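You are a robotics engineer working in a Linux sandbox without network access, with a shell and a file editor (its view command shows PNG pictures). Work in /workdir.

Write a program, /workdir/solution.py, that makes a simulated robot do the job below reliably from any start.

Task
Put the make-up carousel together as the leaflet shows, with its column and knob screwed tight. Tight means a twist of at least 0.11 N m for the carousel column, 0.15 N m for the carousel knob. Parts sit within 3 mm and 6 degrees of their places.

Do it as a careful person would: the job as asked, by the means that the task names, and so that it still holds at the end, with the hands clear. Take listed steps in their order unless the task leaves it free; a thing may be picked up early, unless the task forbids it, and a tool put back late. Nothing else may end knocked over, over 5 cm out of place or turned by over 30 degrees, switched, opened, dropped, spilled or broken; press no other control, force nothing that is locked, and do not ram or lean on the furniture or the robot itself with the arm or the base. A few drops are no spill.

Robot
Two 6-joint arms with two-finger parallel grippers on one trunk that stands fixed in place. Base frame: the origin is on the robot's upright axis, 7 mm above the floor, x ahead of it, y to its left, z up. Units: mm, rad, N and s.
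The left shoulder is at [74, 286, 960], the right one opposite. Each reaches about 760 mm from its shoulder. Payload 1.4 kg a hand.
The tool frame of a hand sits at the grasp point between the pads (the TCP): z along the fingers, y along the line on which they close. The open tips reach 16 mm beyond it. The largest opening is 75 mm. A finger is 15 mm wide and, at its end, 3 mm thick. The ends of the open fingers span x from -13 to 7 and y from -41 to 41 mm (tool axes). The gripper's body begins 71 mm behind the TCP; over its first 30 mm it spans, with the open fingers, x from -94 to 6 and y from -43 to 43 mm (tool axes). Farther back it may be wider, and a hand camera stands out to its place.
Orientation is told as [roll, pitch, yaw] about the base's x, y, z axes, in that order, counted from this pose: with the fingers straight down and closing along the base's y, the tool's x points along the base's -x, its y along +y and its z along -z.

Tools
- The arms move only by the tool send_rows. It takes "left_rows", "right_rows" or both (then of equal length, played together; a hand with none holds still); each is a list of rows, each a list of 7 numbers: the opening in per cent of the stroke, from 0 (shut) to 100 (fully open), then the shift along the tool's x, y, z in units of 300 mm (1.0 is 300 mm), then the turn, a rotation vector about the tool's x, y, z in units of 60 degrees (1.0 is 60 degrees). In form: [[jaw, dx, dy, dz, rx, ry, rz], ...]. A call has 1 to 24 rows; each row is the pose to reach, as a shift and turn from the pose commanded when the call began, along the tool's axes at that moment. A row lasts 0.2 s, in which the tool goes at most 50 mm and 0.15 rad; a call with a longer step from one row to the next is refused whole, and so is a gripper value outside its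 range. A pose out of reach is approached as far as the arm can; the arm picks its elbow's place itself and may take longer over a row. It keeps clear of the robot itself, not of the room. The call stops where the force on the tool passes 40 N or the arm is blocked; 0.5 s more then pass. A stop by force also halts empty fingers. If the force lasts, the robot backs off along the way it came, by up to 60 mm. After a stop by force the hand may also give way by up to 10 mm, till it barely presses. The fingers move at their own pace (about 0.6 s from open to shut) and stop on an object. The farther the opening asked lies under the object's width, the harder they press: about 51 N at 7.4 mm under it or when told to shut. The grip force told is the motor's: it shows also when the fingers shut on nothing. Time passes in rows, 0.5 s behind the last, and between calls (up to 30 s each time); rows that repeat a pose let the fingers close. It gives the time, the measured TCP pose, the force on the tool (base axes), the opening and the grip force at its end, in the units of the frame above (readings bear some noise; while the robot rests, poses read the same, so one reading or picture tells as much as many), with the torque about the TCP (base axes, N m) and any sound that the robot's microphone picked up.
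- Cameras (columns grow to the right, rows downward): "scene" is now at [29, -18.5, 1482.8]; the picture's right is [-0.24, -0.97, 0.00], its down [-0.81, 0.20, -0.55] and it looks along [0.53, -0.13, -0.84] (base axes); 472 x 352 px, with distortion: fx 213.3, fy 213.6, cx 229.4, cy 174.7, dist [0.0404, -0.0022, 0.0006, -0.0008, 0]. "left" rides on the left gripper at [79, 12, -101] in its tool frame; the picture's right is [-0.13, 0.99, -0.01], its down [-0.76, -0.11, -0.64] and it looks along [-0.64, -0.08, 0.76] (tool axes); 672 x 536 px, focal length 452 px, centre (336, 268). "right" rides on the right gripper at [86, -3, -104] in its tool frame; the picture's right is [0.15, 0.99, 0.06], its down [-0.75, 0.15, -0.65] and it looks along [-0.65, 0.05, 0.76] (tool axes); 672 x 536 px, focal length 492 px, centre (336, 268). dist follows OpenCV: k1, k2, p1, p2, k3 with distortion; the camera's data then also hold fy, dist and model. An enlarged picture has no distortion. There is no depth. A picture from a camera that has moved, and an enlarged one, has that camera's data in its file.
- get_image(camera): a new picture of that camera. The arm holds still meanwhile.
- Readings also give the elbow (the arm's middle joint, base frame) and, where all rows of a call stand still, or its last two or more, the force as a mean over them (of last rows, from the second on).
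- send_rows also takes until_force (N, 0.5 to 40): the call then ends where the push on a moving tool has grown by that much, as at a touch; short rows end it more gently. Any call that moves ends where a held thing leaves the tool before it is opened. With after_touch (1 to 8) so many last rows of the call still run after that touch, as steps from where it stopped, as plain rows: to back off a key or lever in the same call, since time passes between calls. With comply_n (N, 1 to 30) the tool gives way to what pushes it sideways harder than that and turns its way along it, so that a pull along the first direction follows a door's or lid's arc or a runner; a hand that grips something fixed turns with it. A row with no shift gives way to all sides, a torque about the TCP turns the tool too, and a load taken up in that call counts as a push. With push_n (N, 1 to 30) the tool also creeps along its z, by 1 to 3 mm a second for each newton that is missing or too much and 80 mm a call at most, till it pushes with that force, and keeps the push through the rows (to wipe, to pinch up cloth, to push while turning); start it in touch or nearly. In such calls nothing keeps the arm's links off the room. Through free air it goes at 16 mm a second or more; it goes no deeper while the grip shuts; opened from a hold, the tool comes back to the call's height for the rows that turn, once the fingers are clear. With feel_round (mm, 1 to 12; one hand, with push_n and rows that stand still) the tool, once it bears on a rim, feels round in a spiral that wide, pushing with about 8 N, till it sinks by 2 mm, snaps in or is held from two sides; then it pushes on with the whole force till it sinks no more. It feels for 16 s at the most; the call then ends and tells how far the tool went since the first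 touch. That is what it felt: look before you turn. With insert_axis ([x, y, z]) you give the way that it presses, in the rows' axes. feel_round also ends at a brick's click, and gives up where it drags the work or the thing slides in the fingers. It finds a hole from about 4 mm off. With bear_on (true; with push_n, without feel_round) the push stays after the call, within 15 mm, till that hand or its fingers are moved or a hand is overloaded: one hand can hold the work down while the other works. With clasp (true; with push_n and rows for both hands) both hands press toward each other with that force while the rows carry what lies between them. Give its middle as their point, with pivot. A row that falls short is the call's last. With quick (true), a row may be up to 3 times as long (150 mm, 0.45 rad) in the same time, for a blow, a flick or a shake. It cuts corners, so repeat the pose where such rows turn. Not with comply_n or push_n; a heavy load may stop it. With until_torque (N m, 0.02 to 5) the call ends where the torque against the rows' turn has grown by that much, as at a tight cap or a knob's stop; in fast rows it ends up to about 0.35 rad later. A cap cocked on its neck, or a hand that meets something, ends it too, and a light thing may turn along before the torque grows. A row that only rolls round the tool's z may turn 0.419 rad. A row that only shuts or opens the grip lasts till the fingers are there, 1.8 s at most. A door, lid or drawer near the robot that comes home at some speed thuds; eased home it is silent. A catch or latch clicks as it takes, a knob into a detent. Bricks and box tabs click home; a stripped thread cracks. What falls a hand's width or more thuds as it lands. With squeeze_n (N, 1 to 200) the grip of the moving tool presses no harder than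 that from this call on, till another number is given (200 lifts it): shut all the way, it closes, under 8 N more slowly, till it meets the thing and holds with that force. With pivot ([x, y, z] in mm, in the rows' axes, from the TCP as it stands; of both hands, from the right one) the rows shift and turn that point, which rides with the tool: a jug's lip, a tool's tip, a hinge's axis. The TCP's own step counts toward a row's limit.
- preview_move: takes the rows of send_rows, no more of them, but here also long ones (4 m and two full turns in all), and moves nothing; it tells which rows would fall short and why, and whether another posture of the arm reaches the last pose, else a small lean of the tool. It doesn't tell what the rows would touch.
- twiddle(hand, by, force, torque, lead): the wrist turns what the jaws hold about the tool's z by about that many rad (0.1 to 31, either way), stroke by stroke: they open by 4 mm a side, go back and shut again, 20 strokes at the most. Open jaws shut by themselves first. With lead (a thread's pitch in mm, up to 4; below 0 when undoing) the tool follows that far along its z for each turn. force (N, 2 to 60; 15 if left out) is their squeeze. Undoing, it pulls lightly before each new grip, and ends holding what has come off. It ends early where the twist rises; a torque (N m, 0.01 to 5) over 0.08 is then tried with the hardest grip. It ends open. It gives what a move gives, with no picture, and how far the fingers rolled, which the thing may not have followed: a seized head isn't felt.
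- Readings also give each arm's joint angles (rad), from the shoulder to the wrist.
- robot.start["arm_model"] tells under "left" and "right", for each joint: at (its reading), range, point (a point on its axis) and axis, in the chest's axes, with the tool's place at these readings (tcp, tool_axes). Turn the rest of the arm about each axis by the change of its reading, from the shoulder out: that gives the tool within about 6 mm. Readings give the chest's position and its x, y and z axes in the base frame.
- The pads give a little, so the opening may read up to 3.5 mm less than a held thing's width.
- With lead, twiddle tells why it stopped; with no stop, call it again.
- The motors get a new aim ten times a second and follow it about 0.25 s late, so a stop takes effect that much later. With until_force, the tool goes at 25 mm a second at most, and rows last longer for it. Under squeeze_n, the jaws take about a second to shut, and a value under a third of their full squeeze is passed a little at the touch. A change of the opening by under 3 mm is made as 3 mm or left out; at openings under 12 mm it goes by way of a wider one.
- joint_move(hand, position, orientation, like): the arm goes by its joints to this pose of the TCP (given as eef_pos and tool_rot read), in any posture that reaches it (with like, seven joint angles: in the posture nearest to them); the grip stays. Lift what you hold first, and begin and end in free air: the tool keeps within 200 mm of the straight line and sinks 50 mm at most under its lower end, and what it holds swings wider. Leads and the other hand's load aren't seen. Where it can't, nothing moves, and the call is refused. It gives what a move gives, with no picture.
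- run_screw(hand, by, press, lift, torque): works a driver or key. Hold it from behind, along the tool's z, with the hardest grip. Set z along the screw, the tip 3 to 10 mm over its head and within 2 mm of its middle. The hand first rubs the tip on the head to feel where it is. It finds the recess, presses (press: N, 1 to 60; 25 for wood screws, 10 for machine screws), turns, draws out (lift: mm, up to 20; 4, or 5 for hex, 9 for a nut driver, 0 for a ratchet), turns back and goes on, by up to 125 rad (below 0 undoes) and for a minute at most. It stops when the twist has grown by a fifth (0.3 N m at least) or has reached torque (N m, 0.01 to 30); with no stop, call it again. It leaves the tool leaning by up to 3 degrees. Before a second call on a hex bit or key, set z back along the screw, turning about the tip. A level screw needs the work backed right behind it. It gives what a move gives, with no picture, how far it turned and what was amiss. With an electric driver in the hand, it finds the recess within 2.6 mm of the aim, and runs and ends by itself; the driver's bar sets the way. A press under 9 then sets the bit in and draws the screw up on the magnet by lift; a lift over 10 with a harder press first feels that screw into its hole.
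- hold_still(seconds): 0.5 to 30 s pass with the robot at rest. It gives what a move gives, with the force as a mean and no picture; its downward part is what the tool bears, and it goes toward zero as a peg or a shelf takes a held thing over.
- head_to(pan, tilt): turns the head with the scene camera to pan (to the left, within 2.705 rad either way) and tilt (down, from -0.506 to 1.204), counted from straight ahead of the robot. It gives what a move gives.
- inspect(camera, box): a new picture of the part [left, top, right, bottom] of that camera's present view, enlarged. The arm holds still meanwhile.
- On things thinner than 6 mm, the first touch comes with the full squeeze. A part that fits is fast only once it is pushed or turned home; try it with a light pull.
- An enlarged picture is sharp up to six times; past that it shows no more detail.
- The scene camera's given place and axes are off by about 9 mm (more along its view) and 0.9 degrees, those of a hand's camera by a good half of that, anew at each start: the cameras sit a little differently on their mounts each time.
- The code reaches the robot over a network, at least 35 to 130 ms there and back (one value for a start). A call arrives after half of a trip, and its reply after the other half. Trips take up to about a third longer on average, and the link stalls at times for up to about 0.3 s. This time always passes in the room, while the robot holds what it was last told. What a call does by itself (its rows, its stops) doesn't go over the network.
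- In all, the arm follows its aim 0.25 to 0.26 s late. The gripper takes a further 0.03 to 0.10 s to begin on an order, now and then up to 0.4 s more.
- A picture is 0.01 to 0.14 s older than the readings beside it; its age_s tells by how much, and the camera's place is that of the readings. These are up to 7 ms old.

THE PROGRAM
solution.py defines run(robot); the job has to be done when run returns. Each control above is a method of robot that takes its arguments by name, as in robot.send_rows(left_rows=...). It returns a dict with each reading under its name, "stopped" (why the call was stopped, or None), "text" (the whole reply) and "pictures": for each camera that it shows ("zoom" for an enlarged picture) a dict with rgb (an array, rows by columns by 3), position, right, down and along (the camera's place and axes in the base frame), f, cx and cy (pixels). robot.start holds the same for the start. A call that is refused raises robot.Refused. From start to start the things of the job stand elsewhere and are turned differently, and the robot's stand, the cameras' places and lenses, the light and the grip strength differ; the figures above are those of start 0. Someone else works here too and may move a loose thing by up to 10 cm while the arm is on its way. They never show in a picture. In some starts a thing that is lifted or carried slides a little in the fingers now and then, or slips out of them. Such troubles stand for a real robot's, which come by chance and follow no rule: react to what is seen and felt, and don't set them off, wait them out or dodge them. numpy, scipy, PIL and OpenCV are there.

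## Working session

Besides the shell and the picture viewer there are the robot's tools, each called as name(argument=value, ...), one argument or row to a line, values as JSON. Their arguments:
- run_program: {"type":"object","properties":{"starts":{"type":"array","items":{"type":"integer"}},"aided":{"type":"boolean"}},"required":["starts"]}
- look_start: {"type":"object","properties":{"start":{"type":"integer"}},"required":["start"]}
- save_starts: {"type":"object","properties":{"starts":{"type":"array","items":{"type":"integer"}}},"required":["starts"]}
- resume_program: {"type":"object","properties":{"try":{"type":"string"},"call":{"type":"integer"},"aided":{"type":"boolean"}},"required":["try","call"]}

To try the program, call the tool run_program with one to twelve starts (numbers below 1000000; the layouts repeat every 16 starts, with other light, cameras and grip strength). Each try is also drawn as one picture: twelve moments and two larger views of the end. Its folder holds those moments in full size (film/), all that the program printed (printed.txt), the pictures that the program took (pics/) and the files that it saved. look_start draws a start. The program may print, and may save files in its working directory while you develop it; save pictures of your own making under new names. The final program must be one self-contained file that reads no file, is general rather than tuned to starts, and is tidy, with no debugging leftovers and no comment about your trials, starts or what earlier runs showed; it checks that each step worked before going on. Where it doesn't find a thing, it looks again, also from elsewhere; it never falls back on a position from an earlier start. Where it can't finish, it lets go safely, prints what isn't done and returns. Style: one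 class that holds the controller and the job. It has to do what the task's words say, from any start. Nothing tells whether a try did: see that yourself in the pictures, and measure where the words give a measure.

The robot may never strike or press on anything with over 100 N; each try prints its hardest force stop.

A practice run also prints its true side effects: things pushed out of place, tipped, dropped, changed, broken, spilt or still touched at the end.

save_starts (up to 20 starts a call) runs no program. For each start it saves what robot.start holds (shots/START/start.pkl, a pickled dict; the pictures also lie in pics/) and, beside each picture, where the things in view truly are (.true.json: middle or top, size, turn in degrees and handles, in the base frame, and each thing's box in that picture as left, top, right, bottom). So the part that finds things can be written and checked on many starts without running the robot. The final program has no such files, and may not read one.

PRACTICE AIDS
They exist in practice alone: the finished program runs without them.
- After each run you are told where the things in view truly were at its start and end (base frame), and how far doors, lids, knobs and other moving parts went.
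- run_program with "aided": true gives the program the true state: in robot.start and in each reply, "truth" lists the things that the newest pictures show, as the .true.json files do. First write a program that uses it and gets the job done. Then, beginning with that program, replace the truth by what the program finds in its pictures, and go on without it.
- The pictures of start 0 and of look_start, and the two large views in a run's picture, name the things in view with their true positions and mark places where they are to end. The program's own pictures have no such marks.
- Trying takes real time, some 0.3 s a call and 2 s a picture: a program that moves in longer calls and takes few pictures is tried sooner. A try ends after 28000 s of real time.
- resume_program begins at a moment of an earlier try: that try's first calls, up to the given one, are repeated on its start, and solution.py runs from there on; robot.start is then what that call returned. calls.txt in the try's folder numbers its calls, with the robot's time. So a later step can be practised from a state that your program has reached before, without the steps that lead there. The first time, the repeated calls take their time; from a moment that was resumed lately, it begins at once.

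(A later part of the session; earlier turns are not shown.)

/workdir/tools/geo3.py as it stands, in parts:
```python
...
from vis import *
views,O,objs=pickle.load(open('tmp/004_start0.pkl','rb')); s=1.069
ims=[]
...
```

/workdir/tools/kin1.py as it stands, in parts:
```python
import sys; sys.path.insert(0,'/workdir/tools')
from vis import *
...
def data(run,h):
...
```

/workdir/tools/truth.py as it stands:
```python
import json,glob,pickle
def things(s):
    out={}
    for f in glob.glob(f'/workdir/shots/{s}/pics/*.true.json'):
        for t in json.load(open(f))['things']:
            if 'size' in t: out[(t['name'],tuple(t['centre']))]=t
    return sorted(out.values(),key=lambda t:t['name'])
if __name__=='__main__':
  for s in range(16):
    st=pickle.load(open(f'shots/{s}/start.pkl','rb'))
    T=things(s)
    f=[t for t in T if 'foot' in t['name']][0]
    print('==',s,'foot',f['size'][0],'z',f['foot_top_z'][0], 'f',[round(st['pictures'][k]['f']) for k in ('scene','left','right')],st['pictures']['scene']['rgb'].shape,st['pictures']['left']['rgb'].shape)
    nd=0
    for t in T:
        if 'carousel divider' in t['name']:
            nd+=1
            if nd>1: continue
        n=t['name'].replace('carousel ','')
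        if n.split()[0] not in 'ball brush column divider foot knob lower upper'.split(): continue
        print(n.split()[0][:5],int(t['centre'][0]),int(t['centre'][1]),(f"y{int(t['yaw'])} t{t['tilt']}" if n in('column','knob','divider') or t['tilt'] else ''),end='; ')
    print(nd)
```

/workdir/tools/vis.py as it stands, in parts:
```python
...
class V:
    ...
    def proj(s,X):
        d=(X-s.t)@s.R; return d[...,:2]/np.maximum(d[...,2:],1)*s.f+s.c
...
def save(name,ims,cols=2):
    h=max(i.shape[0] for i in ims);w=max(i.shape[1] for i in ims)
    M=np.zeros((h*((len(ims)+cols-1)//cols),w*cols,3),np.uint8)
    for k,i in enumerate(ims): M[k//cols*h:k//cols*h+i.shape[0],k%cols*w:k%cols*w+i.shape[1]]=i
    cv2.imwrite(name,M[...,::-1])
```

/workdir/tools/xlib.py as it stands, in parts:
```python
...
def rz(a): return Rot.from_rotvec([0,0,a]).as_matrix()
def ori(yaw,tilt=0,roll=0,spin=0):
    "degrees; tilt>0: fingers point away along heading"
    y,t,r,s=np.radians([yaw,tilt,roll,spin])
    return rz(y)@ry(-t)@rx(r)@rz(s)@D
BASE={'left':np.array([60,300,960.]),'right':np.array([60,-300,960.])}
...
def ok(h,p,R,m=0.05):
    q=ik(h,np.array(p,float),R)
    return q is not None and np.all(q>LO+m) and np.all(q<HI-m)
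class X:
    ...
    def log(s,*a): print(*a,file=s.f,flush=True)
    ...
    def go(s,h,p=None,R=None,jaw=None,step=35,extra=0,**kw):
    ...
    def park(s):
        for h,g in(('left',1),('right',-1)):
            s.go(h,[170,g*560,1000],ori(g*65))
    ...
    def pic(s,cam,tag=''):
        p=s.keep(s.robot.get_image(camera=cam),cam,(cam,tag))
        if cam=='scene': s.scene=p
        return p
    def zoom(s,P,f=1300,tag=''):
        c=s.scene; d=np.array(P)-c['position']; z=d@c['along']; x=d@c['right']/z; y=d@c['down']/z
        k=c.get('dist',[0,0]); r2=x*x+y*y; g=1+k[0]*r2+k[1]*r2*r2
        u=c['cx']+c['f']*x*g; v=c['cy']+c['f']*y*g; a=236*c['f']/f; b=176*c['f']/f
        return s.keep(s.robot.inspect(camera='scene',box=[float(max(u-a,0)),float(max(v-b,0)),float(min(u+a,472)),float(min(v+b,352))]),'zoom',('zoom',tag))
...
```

```bash
cd /workdir; cat > tools/kin2.py <<'E'
import sys; sys.path.insert(0,'/workdir/tools')
from kin1 import *
from scipy.optimize import minimize
def feats(v,p,R,q,P,A,qp):
    F={}
    J=[np.r_[np.cross(A[j],v.t0-P[j]),A[j]] for j in range(6)]
    tr=lambda d:np.r_[d,0,0,0]
    ro=lambda a,c:np.r_[np.cross(a,v.t0-c),a]
    F['camt']=[tr(R[:,i]) for i in range(3)]
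    F['camr']=[ro(R[:,i],v.t0)*.01 for i in range(3)]
    F['baset']=[tr(e) for e in np.eye(3)]
    F['baser']=[ro(e,P[0])*.01 for e in np.eye(3)[:2]]
    com=[(P[1]+P[2])/2,(P[2]+P[3])/2,P[4],p-R@[44,0,110]]; m=[1.4,1.,.8,.6]
    for j in range(6):
        F[f'off{j}']=[J[j]*.01]
        F[f'gain{j}']=[J[j]*.01*(q[j]-[0,.5,1.5,.5,0,0][j])]
        F[f'sin{j}']=[J[j]*.01*np.sin(q[j]),J[j]*.01*np.cos(q[j])]
        F[f'sin2{j}']=[J[j]*.01*np.sin(2*q[j]),J[j]*.01*np.cos(2*q[j])]
        F[f'dir{j}']=[J[j]*.01*np.sign(q[j]-qp[j])]
        if j:
            k=[0,0,1,2,3,3][j]
            tau=sum(A[j]@np.cross(c-P[j],[0,0,-9.8e-3*mm]) for c,mm in zip(com[k:],m[k:])) if j<5 else A[j]@np.cross(R[:,0],[0,0,-.1])
            F[f'grav{j}']=[J[j]*.01*tau/[1,8,4,1,.3,.1][j]]
            F[f'gsgn{j}']=[J[j]*.01*np.tanh(tau/.02)]
    F['len']=[tr((P[j+1]-P[j])/np.linalg.norm(P[j+1]-P[j])) for j in range(4)]
    F['lat']=[tr(A[1])]
    F['twist']=[ro((P[j+1]-P[j])/np.linalg.norm(P[j+1]-P[j]),P[j])*.01 for j in range(4)]
    return F
sets=[]
for run in sys.argv[1:]:
    for h in BASE:
        d=data(run,h); X=[];Y=[];qp=d[0][4];keep=[]
        for v,p,R,y,q,P,A in d:
            F=feats(v,p,R,q,P,A,qp); qp=q
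            if v.rms>.45: continue
            names=[k for k in F for _ in F[k]]; M=np.array([f for k in F for f in F[k]]).T
            C=np.linalg.inv(v.H+np.diag([1e-4]*3+[1]*3))*4+np.diag([.15**2]*3+[.0004**2]*3)
            L=np.linalg.cholesky(np.linalg.inv(C)).T
            X.append(L@M);Y.append(L@y);keep.append((v,p,R,y,M))
        sets.append((np.vstack(X),np.concatenate(Y),keep))
groups=list(dict.fromkeys(names)); gi=np.array([groups.index(n) for n in names])
sg=np.ones(len(groups))*.5
for it in range(400):
    num=np.zeros(len(groups));den=num.copy();mus=[]
    for X,Y,_ in sets:
        S=np.linalg.inv(X.T@X+np.diag(1/sg[gi]**2)); mu=S@X.T@Y; mus.append(mu)
        np.add.at(num,gi,mu**2); np.add.at(den,gi,1-np.diag(S)/sg[gi]**2)
    sg=np.sqrt(num/np.maximum(den,1e-9)).clip(1e-3,10)
print({g:round(float(s),2) for g,s in zip(groups,sg) if s>.02})
for (X,Y,keep),mu in zip(sets,mus):
    print('chi',np.sqrt(np.mean((Y-X@mu)**2)).round(2),{g:mu[gi==i].round(1).tolist() for i,g in enumerate(groups) if sg[i]>.06})
    E=[]
    for v,p,R,y,M in keep:
        e=y-M@mu
        if np.linalg.eigvalsh(v.H)[0]>2: E.append(np.r_[e[:3]+np.cross(e[3:],p-v.t0),np.degrees(R.T@e[3:])])
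    print(len(E),np.std(E,0))
E
python3 tools/kin2.py 004_start0 004_start5
```

```text
{'camt': 3.23, 'camr': 0.8, 'baset': 3.41, 'baser': 1.43, 'off0': 0.36, 'gain0': 0.82, 'sin20': 0.1, 'dir0': 0.16, 'off1': 1.72, 'gain1': 1.87, 'sin21': 0.06, 'dir1': 0.02, 'grav1': 2.04, 'gsgn1': 1.72, 'off2': 0.78, 'sin22': 0.16, 'gsgn2': 0.78, 'off3': 2.49, 'gain3': 0.26, 'sin3': 0.35, 'sin23': 0.16, 'dir3': 0.03, 'grav3': 0.83, 'gsgn3': 2.51, 'off4': 1.3, 'gain4': 3.29, 'sin4': 0.56, 'sin24': 0.42, 'dir4': 0.12, 'grav4': 3.08, 'gsgn4': 0.15, 'off5': 3.84, 'gain5': 0.19, 'sin5': 0.05, 'dir5': 0.09, 'grav5': 0.52, 'gsgn5': 0.21, 'len': 2.01, 'lat': 2.35, 'twist': 0.35}
chi 2.08 {'camt': [-4.5, -1.5, 3.7], 'camr': [-0.6, 1.4, -0.2], 'baset': [-2.9, -0.8, -0.8], 'baser': [0.0, -2.4], 'off0': [0.5], 'gain0': [0.1], 'sin20': [0.1, 0.0], 'dir0': [-0.2], 'off1': [0.5], 'gain1': [-0.9], 'grav1': [1.3], 'gsgn1': [0.5], 'off2': [0.1], 'sin22': [-0.0, -0.0], 'gsgn2': [0.1], 'off3': [-0.7], 'gain3': [-0.1], 'sin3': [-0.1, -0.3], 'sin23': [0.1, -0.1], 'grav3': [0.3], 'gsgn3': [-0.7], 'off4': [-0.8], 'gain4': [1.6], 'sin4': [0.2, -0.1], 'sin24': [0.6, -0.2], 'dir4': [-0.1], 'grav4': [3.3], 'gsgn4': [0.2], 'off5': [-0.8], 'gain5': [0.2], 'dir5': [-0.1], 'grav5': [0.7], 'gsgn5': [-0.2], 'len': [-1.5, -0.1, 0.4, -1.4], 'lat': [0.0], 'twist': [0.2, 0.1, -0.0, 0.2]}
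31 [0.76 0.88 0.66 0.07 0.1  0.17]
chi 1.76 {'camt': [-1.2, 2.7, 0.7], 'camr': [0.1, -0.7, -0.3], 'baset': [-6.1, 0.8, -3.2], 'baser': [0.2, -1.9], 'off0': [0.3], 'gain0': [1.0], 'sin20': [-0.0, 0.1], 'dir0': [-0.2], 'off1': [2.2], 'gain1': [3.4], 'grav1': [-3.2], 'gsgn1': [2.2], 'off2': [0.4], 'sin22': [-0.2, -0.4], 'gsgn2': [0.4], 'off3': [-3.4], 'gain3': [0.3], 'sin3': [0.4, -0.3], 'sin23': [0.0, -0.1], 'grav3': [1.4], 'gsgn3': [-3.4], 'off4': [-2.0], 'gain4': [2.2], 'sin4': [-0.1, 0.3], 'sin24': [-0.6, -0.0], 'dir4': [-0.1], 'grav4': [2.3], 'gsgn4': [-0.1], 'off5': [5.9], 'gain5': [0.1], 'dir5': [-0.2], 'grav5': [0.3], 'gsgn5': [-0.1], 'len': [-2.9, -0.3, -2.8, -2.6], 'lat': [0.6], 'twist': [0.2, -0.3, -0.1, -0.3]}
16 [0.7  1.26 0.45 0.42 0.24 0.59]
chi 2.56 {'camt': [-7.6, -2.0, 0.6], 'camr': [-0.4, -1.2, 0.2], 'baset': [6.7, -4.0, 1.3], 'baser': [0.2, -1.5], 'off0': [0.1], 'gain0': [1.2], 'sin20': [-0.0, -0.2], 'dir0': [-0.1], 'off1': [-0.7], 'gain1': [-0.8], 'grav1': [1.4], 'gsgn1': [-0.7], 'off2': [1.0], 'sin22': [0.1, -0.0], 'gsgn2': [1.0], 'off3': [-0.1], 'gain3': [-0.0], 'sin3': [-0.2, 0.1], 'sin23': [-0.1, 0.3], 'grav3': [-0.5], 'gsgn3': [-0.1], 'off4': [0.4], 'gain4': [-5.9], 'sin4': [0.0, 0.1], 'sin24': [0.6, 0.0], 'dir4': [-0.2], 'grav4': [-4.6], 'gsgn4': [-0.1], 'off5': [1.1], 'gain5': [0.3], 'dir5': [-0.0], 'grav5': [0.3], 'gsgn5': [0.3], 'len': [-2.9, -1.8, -0.9, 3.4], 'lat': [4.5], 'twist': [0.5, -0.5, -0.4, -0.9]}
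11 [0.75 0.76 0.52 0.13 0.09 0.13]
chi 1.31 {'camt': [-1.6, 3.2, 1.0], 'camr': [-0.1, 0.8, -0.4], 'baset': [-3.3, 0.9, -0.7], 'baser': [-0.1, -2.1], 'off0': [-0.4], 'gain0': [0.2], 'sin20': [-0.0, -0.0], 'dir0': [-0.2], 'off1': [0.3], 'gain1': [-0.5], 'grav1': [1.2], 'gsgn1': [0.3], 'off2': [-0.1], 'sin22': [-0.0, -0.0], 'gsgn2': [-0.1], 'off3': [-0.5], 'gain3': [-0.0], 'sin3': [-0.0, 0.0], 'sin23': [0.0, 0.0], 'grav3': [0.3], 'gsgn3': [-0.5], 'off4': [1.1], 'gain4': [-0.0], 'sin4': [-0.0, 0.5], 'sin24': [-0.1, -0.2], 'dir4': [-0.1], 'grav4': [0.1], 'gsgn4': [0.1], 'off5': [-4.4], 'gain5': [0.1], 'dir5': [-0.1], 'grav5': [0.4], 'gsgn5': [-0.1], 'len': [-1.9, 0.9, 0.2, 0.0], 'lat': [-0.6], 'twist': [-0.0, 0.1, 0.1, 0.0]}
35 [0.36 0.38 0.19 0.08 0.06 0.13]
```

```bash
cd /workdir
cat > tools/kin3.py <<'E'
import sys; sys.path.insert(0,'/workdir/tools')
from kin1 import *
D0=pickle.load(open('runs/004_start0/rec.pkl','rb'))['rec']
ims=[r['pic']['rgb'] for r in D0 if r['tag'][1].startswith('hand')]
save('tmp/a.png',ims[:36:3],4)
E
python3 tools/kin3.py
```

```text
(no output)
```

View /workdir/tmp/a.png

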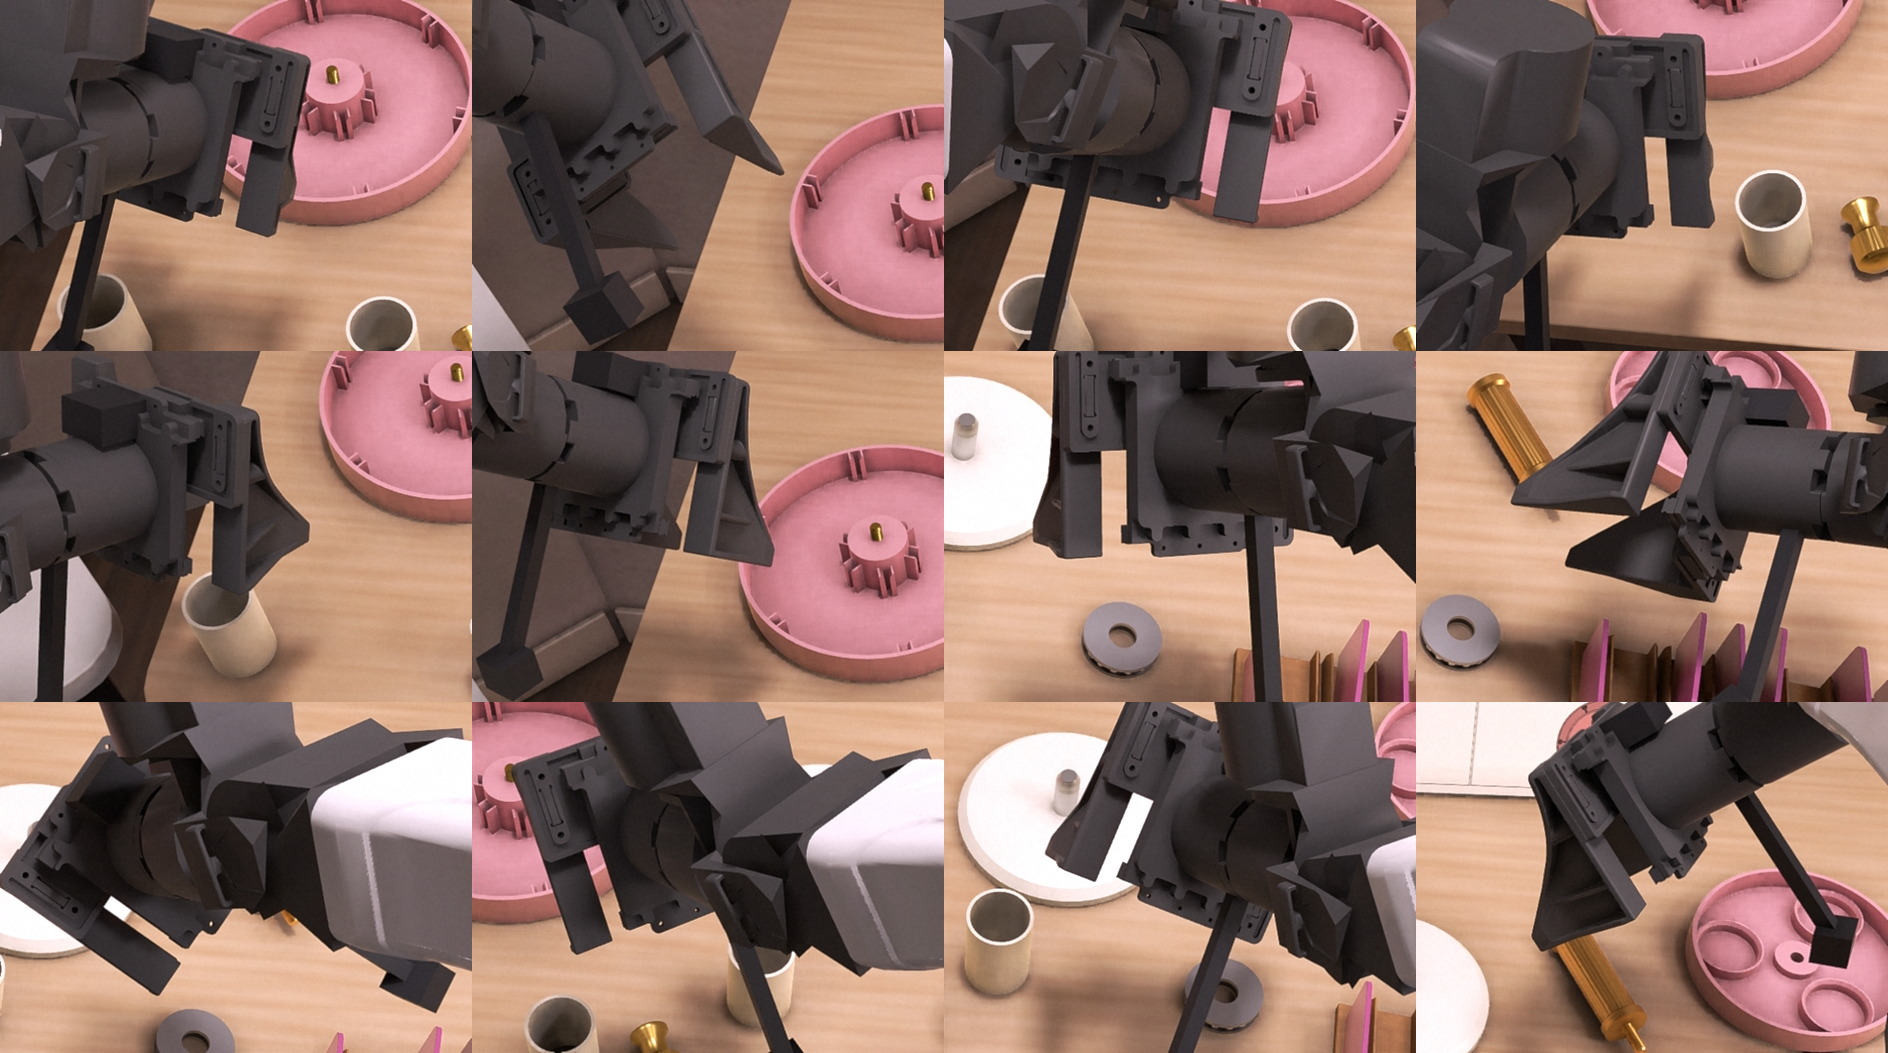

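save_starts(
  starts=[16,32,27,43,1011],
)

```text
shots/16: start.pkl, pics/000_scene.true.json, pics/000_right.true.json, pics/000_left.true.json
shots/32: start.pkl, pics/000_scene.true.json, pics/000_right.true.json, pics/000_left.true.json
shots/27: start.pkl, pics/000_scene.true.json, pics/000_right.true.json, pics/000_left.true.json
shots/43: start.pkl, pics/000_scene.true.json, pics/000_right.true.json, pics/000_left.true.json
shots/1011: start.pkl, pics/000_scene.true.json, pics/000_right.true.json, pics/000_left.true.json
```

```bash
cd /workdir; python3 - <<'E'
import sys; sys.path.insert(0,'tools')
from truth import *
for s in (0,16,32,11,27,43,3,1011):
    print(s,[(t['name'].split()[-1][:4],*[int(x) for x in t['centre']],int(t['size'][0]),int(t['yaw'])) for t in things(s) if t['name'] in('carousel foot','carousel column','carousel knob','lower carousel tier')])
E
cat > solution.py <<'E'
import sys; sys.path.insert(0,'/workdir/tools')
from xlib import *
def run(robot):
    x=X(robot)
    x.park()
    x.r=robot.head_to(pan=0,tilt=0.97)
    x.pic('scene')
    h='left'
    p=np.array([430,-60,960.])
    for jaw in (100,0):
      for yaw,tilt,rolls in((-60,85,range(-110,111,20)),(-75,60,(-100,-50,0,50,100)),(-70,125,(-90,-30,30,90))):
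        for roll in rolls:
            R=ori(yaw,tilt)@rz(np.radians(roll))
            if not ok(h,p,R): x.log('no',yaw,tilt,roll); continue
            x.go(h,p,R,jaw=jaw,extra=3)
            x.zoom(p+R@[-10,0,-70],900,'body %d'%jaw)
            x.zoom(p+R@[-10,0,-15],2000,'tip %d'%jaw)
            x.pic(h,'side %d'%jaw)
    x.park()
    for h,g in(('left',1),('right',-1)):
        x.go(h,[430,g*150,880],ori(-g*20,10))
        for jaw in(100,70,40,20,0):
            x.go(h,jaw=jaw,extra=3); x.pic(h,'jaw %d'%jaw); x.log(jaw,x.r[h+'_grip_width'])
        x.park()
    x.save()
E
```

```text
0 [('colu', 598, -259, 749, 32, -162), ('foot', 601, -100, 759, 154, -175), ('knob', 423, 18, 748, 29, 19), ('tier', 639, 126, 759, 201, 135)]
16 [('colu', 598, -259, 749, 32, -162), ('foot', 601, -100, 759, 154, -175), ('knob', 423, 18, 748, 29, 19), ('tier', 639, 126, 759, 201, 135)]
32 [('colu', 598, -259, 749, 32, -162), ('foot', 601, -100, 759, 154, -175), ('knob', 423, 18, 748, 29, 19), ('tier', 639, 126, 759, 201, 135)]
11 [('colu', 749, -47, 756, 31, 64), ('foot', 638, -33, 766, 150, -80), ('knob', 472, -68, 755, 28, 170), ('tier', 634, 237, 766, 195, -110)]
27 [('colu', 749, -47, 756, 31, 64), ('foot', 638, -33, 766, 150, -80), ('knob', 472, -68, 755, 28, 170), ('tier', 634, 237, 766, 195, -110)]
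43 [('colu', 749, -47, 756, 31, 64), ('foot', 638, -33, 766, 150, -80), ('knob', 472, -68, 755, 28, 170), ('tier', 634, 237, 766, 195, -110)]
3 [('colu', 693, 6, 760, 29, 86), ('foot', 509, -73, 769, 140, 44), ('knob', 392, 96, 759, 27, -12), ('tier', 590, 285, 769, 183, -83)]
1011 [('colu', 693, 6, 760, 29, 86), ('foot', 509, -73, 769, 140, 44), ('knob', 392, 96, 759, 27, -12), ('tier', 590, 285, 769, 183, -83)]
```

run_program(
  starts=[0],
  aided=true,
)

```text
start 0: the program ran to its end; ended at 107 s after 161 calls; force stops 0; side effects: none; picture: runs/006_start0/film.png
truly, at the start (base frame, mm): carousel foot middle [601.0, -100.0, 759.0], turned -175.0 degrees; ball ring middle [451.0, -197.0, 739.0], turned 116.0 degrees; lower carousel tier middle [639.0, 126.0, 759.0], turned 135.0 degrees; carousel divider middle [396.0, -267.0, 769.0], turned 165.0 degrees; carousel divider middle [401.0, -326.0, 769.0], turned 161.0 degrees; carousel divider middle [392.0, -351.0, 769.0], turned 167.0 degrees; carousel divider middle [390.0, -373.0, 769.0], turned 159.0 degrees; carousel divider middle [375.0, -421.0, 769.0], turned 167.0 degrees; carousel divider middle [368.0, -445.0, 769.0], turned 158.0 degrees; upper carousel tier middle [632.0, -409.0, 744.0], turned -130.0 degrees; brush cup middle [476.0, -48.0, 765.0], turned -19.0 degrees; brush cup middle [422.0, 77.0, 765.0], turned -4.0 degrees; brush cup middle [440.0, 255.0, 765.0], turned -122.0 degrees; carousel column middle [598.0, -259.0, 749.0], turned -162.0 degrees; carousel knob middle [423.0, 18.0, 748.0], turned 19.0 degrees; divider holder middle [388.0, -368.0, 745.0], turned -103.0 degrees
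truly, at the end (base frame, mm): carousel foot middle [601.0, -100.0, 759.0], turned -175.0 degrees; ball ring middle [451.0, -197.0, 739.0], turned 116.0 degrees; lower carousel tier middle [639.0, 126.0, 759.0], turned 135.0 degrees; carousel divider middle [396.0, -267.0, 769.0], turned 165.0 degrees; carousel divider middle [401.0, -326.0, 769.0], turned 161.0 degrees; carousel divider middle [392.0, -351.0, 769.0], turned 167.0 degrees; carousel divider middle [390.0, -373.0, 769.0], turned 159.0 degrees; carousel divider middle [375.0, -421.0, 769.0], turned 167.0 degrees; carousel divider middle [368.0, -445.0, 769.0], turned 158.0 degrees; upper carousel tier middle [632.0, -409.0, 744.0], turned -130.0 degrees; brush cup middle [476.0, -48.0, 765.0], turned -19.0 degrees; brush cup middle [422.0, 77.0, 765.0], turned -4.0 degrees; brush cup middle [440.0, 255.0, 765.0], turned -122.0 degrees; carousel column middle [598.0, -259.0, 749.0], turned -162.0 degrees; carousel knob middle [423.0, 18.0, 748.0], turned 19.0 degrees; pink gift box right front ear middle [362.0, -744.0, 735.0], turned to -0.0 degrees (shut 90.0, open 0.0)
truly, parts that move: pink gift box right front ear turns from 90 (shut) to 0 (open) degrees: -0 at the start, -0 to -0 on the way, -0 at the end
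```

```bash
cd /workdir; cat runs/006_start0/log.txt || ls runs; python3 - <<'E'
import sys,glob; sys.path.insert(0,'/workdir/tools')
from kin1 import *
D0=pickle.load(open(sorted(glob.glob('runs/*/rec.pkl'))[-1],'rb'))['rec']
ims=[r['pic']['rgb'] for r in D0 if r['tag'][1].startswith('tip')]
n=len(ims)//2
ims=ims[0:8:2]+ims[n:n+8:2]+[cv2.resize(r['pic']['rgb'],(440,351)) for r in D0 if r['tag'][1] in('jaw 100','jaw 20')]
save('tmp/a.png',ims,4)
E
```

```text
no -75 60 100
no -70 125 -90
no -70 125 -30
no -70 125 30
no -70 125 90
no -75 60 100
no -70 125 -90
no -70 125 -30
no -70 125 30
no -70 125 90
100 74.4
70 52.6
40 29.5
20 14.4
0 0.0
100 74.9
70 53.0
40 30.0
20 14.9
0 0.0
```

View /workdir/tmp/a.png

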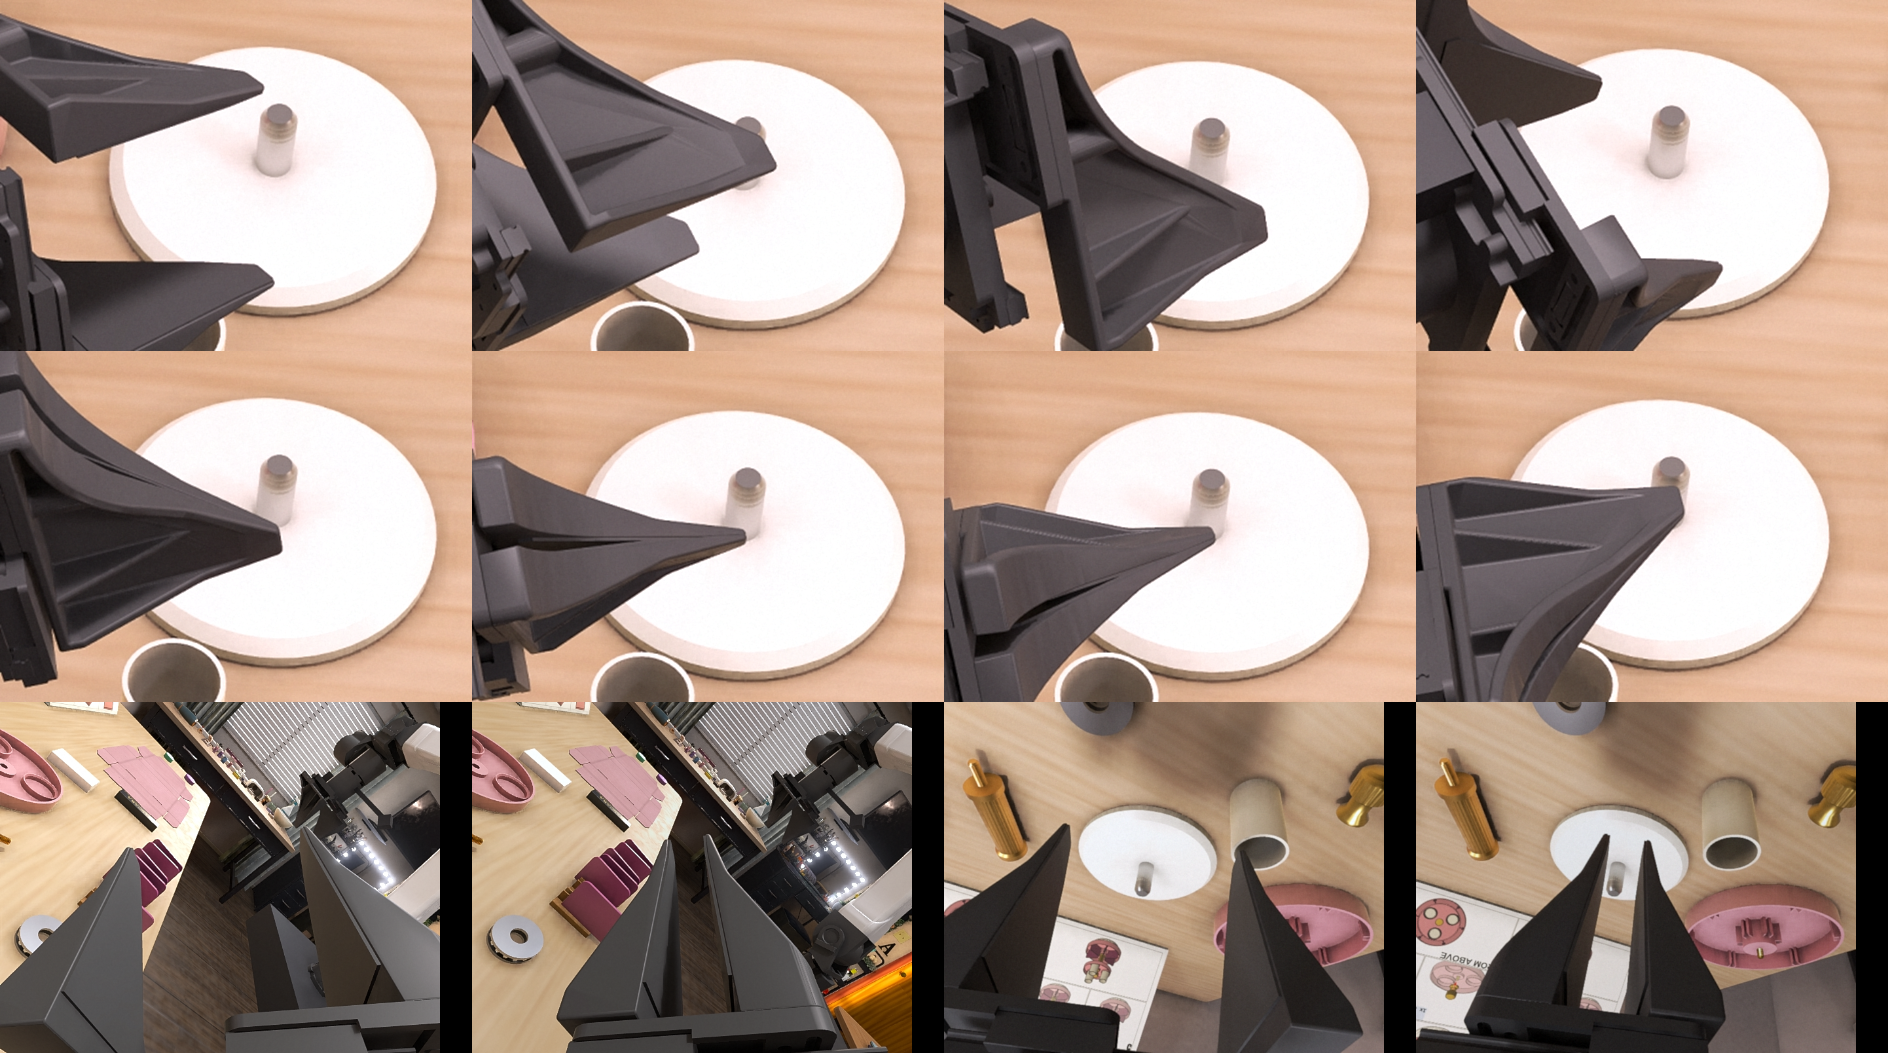

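```bash
cd /workdir
cat > tools/carve.py <<'E'
import sys,glob; sys.path.insert(0,'/workdir/tools')
from kin1 import *
from scipy.optimize import minimize
D0=pickle.load(open('runs/006_start0/rec.pkl','rb'))['rec']
Z=[v for v in pickle.load(open('tmp/004_start0.pkl','rb'))[0] if v.kind=='zoom'][0]
vs=[]
for r in D0:
    if r['tag'][0]=='zoom':
        v=V(r['pic']); v.R=Z.R;v.t=Z.t; v.tag=r['tag'][1]
        v.p=np.array(r['read']['left_eef_pos']);v.Rt=Rot.from_euler('xyz',r['read']['left_tool_rot']).as_matrix()@D
        if v.Rt[2,2]<-.3: continue
        im=v.im; m=((im[...,0]<150)&(im[...,0]-im[...,1]<28)).astype(np.uint8)
        m=cv2.morphologyEx(m,cv2.MORPH_CLOSE,np.ones((3,3)))
        v.sd=(ndi.distance_transform_edt(m)-ndi.distance_transform_edt(1-m)).astype(np.float32)*660/v.f
        vs.append(v)
def field(X,sel,x):
    out=np.full(len(X),9.)
    for v in sel:
        R=Rot.from_rotvec(x[3:6]*.01).as_matrix()@v.Rt
        W=v.p-v.Rt@[44,0,0]+x[:3]
        p=v.proj((X+[44,0,0])@R.T+W)
        d=ndi.map_coordinates(v.sd,p.T[::-1],order=1,cval=9)
        out=np.minimum(out,d)
    return out
def grid(a,b,c): return np.stack(np.meshgrid(a,b,c,indexing='ij'),-1)
X1=grid(np.arange(-30,15,1.5),np.r_[np.arange(-52,-30,1.),np.arange(30,52,1.)],np.arange(-25,25,2)).reshape(-1,3)
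X0=grid(np.arange(-30,15,1.5),np.arange(-15,15,1.),np.arange(-25,25,2)).reshape(-1,3)
s1=[v for v in vs if v.tag=='tip 100'];s0=[v for v in vs if v.tag=='tip 0']
x=np.zeros(6)
for w in(2,.5):
    x=minimize(lambda x:-np.tanh(field(X1,s1,x)/w).sum()-np.tanh(field(X0,s0,x)/w).sum(),x,method='Powell',options=dict(maxfev=400)).x
    ax=vs[0].Rt[:,2]; x[:3]-=ax*(ax@x[:3])
    print(x)
G=grid(np.arange(-60,20,.5),np.arange(-75,75,.5),np.arange(-70,25,.5))
ims=[]
def show(M,x0,y0,res,sc,stp):
    im=cv2.resize(np.repeat((M.T[...,None]*255).astype(np.uint8),3,2),None,fx=sc,fy=sc,interpolation=cv2.INTER_NEAREST)
    for a in range(-300,300,stp):
        i=int((a-x0)/res*sc); j=int((a-y0)/res*sc); c=(255,0,0) if a==0 else (0,200,0)
        if 0<=i<im.shape[1]: im[::3,i]=c; cv2.putText(im,str(a),(i+1,10),0,.35,(0,160,255))
        if 0<=j<im.shape[0]: im[j,::3]=c; cv2.putText(im,str(a),(0,j-1),0,.35,(0,160,255))
    return im
for sel in(s1,s0):
    F=field(G.reshape(-1,3),sel,x).reshape(G.shape[:3])>-.5
    ims+=[np.hstack([show(F[:,:150].any(1)*.4+F[:,150:].any(1)*.6,-60,-70,.5,3,10),show(F.any(0)*1.,-75,-70,.5,3,10)])]
G=grid(np.arange(-120,120,1.5),np.arange(-100,100,1.5),np.arange(-220,25,1.5))
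for k,t in enumerate(('body 100','body 0')):
    F=field(G.reshape(-1,3),[v for v in vs if v.tag==t],x).reshape(G.shape[:3])>-1.5
    ims.insert(2*k+1,np.hstack([show(F.any(1)*1.,-120,-220,1.5,2.5,20),show(F.any(0)*1.,-100,-220,1.5,2.5,20)]))
h=ims[0].shape[0]
cv2.imwrite('tmp/a.png',np.vstack([np.hstack([ims[k],np.pad(ims[k+1],((0,h-ims[1].shape[0]),(0,0),(0,0)))]) for k in(0,2)])[...,::-1])
E
time python3 tools/carve.py
```

```text
[ 17.02  13.41 -34.84  32.02   9.77  59.34]
[ 32.04  25.07 -63.81  36.07  13.43  62.92]
real	1m11.620s
user	1m20.696s
sys	0m5.720s
```

View /workdir/tmp/a.png

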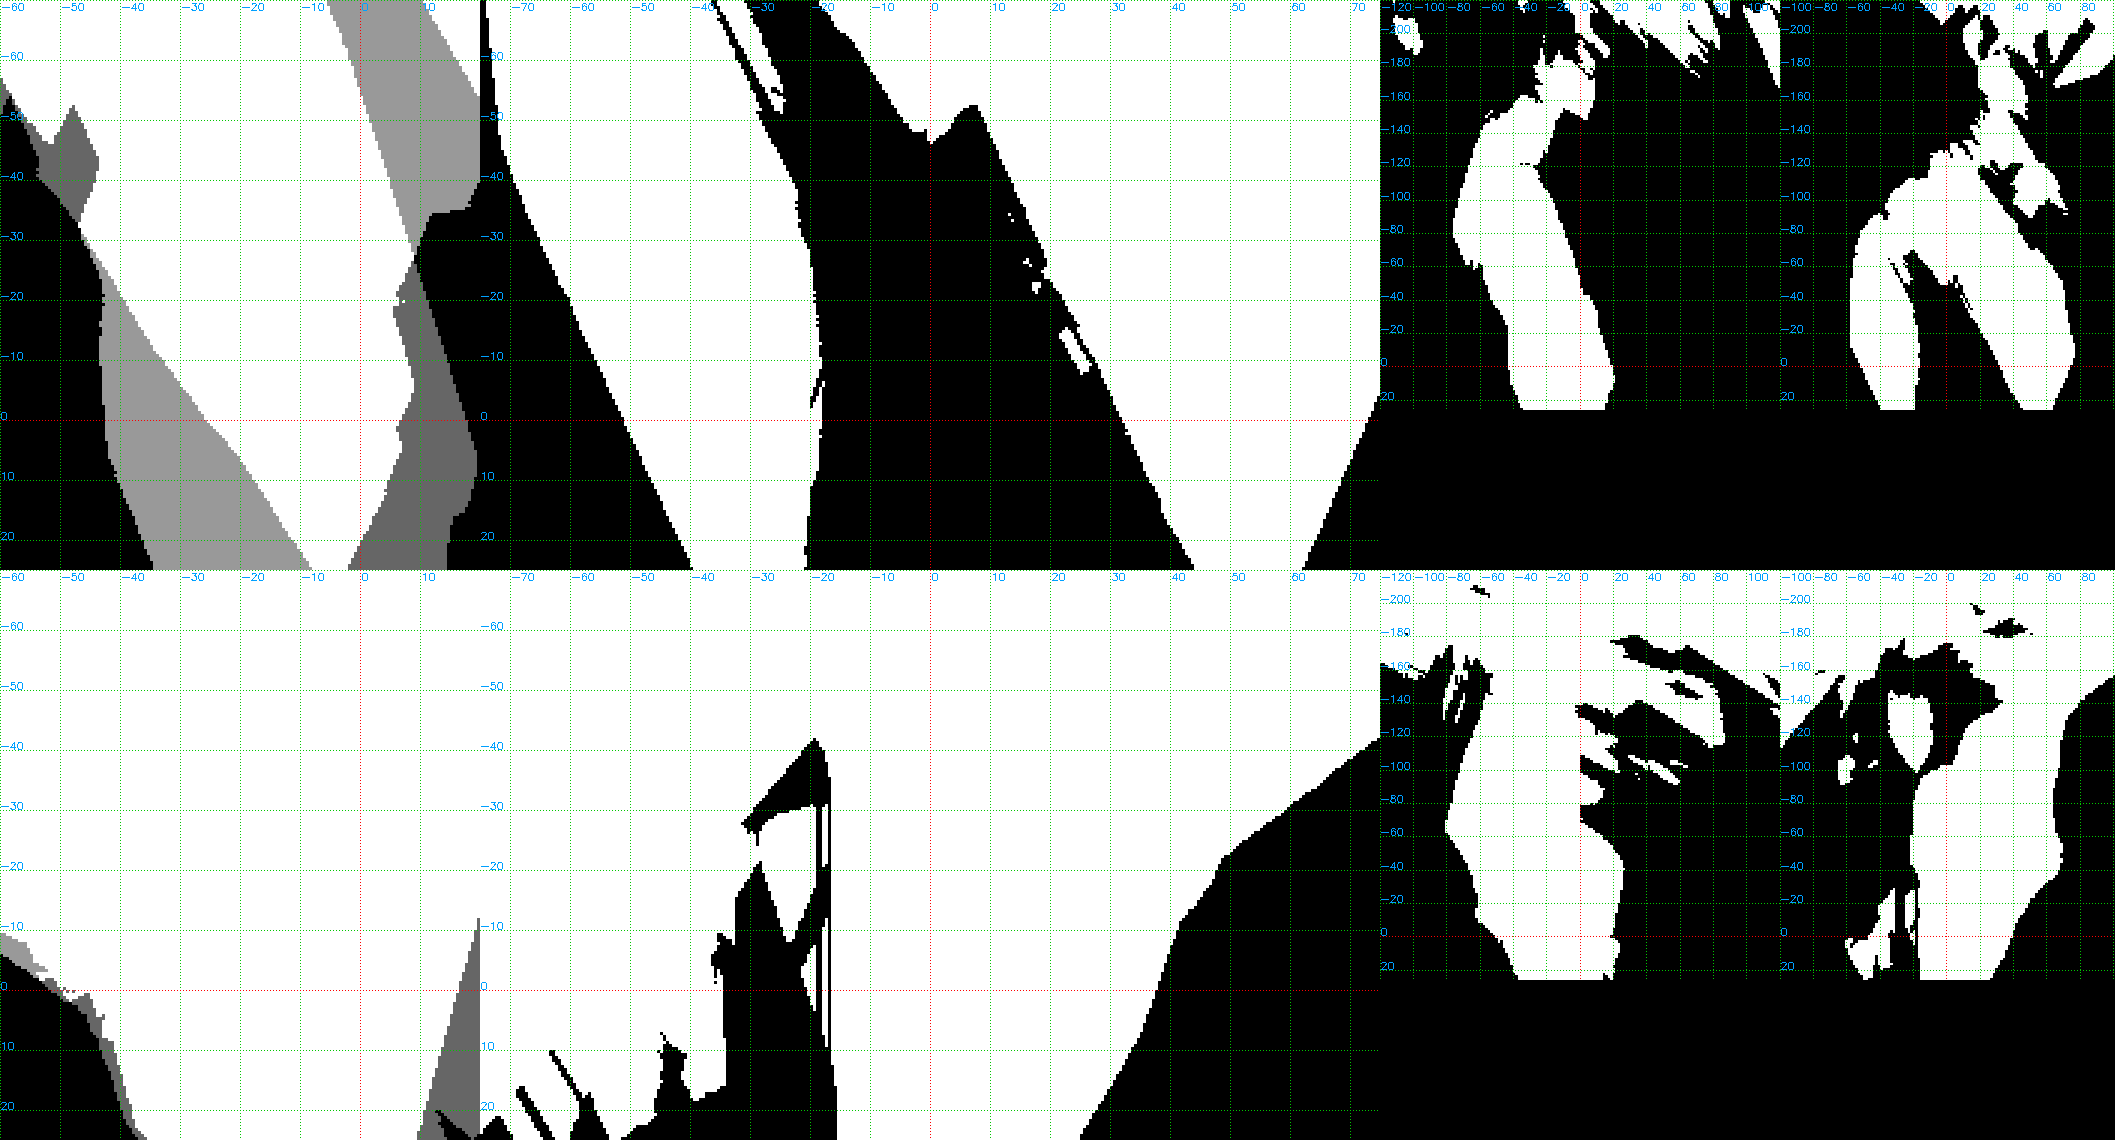

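```bash
cd /workdir; python3 - <<'E'
s=open('tools/carve.py').read()
a=s.index("x=np.zeros(6)"); b=s.index("G=grid(np.arange(-60")
s=s[:a]+'''
from scipy.optimize import least_squares
def pr(v,X,x):
    R=Rot.from_rotvec(x[3:6]*.01).as_matrix()@v.Rt
    return v.proj((np.array(X)+[44,0,0])@R.T+v.p-v.Rt@[44,0,0]+x[:3])
obs=[]
for v in s0+s1:
    for y in ([0] if v.tag=='tip 0' else [-38.5,38.5]):
        c=pr(v,[5,y,16],np.zeros(6)); d=pr(v,[5,y,17],np.zeros(6))-c; d/=np.linalg.norm(d)
        if y and np.linalg.norm(c-pr(v,[5,-y,16],np.zeros(6)))<70: continue
        P=np.argwhere(v.sd>0)[:,::-1]; P=P[np.linalg.norm(P-c,axis=1)<45]
        if not len(P): continue
        t=P@d; obs.append((v,y,P[t>t.max()-1.5].mean(0)+d))
r=least_squares(lambda x:np.r_[np.concatenate([pr(v,[x[6],y,16],x)-p for v,y,p in obs]),x[:6]/3],np.r_[np.zeros(6),5],loss='soft_l1')
x=r.x; print(x,r.fun.std())
for v in s0+s1:
    e=[p-pr(v,[x[6],y,16],x) for w,y,p in obs if w is v]
    if e: v.c=v.c+np.mean(e,0)
'''+s[b:]
open('tools/carve.py','w').write(s)
E
python3 tools/carve.py
```

```text
[ 27.27  -4.15 -39.69  -0.64  -9.76   0.5    0.66] 17.637801827588774
```

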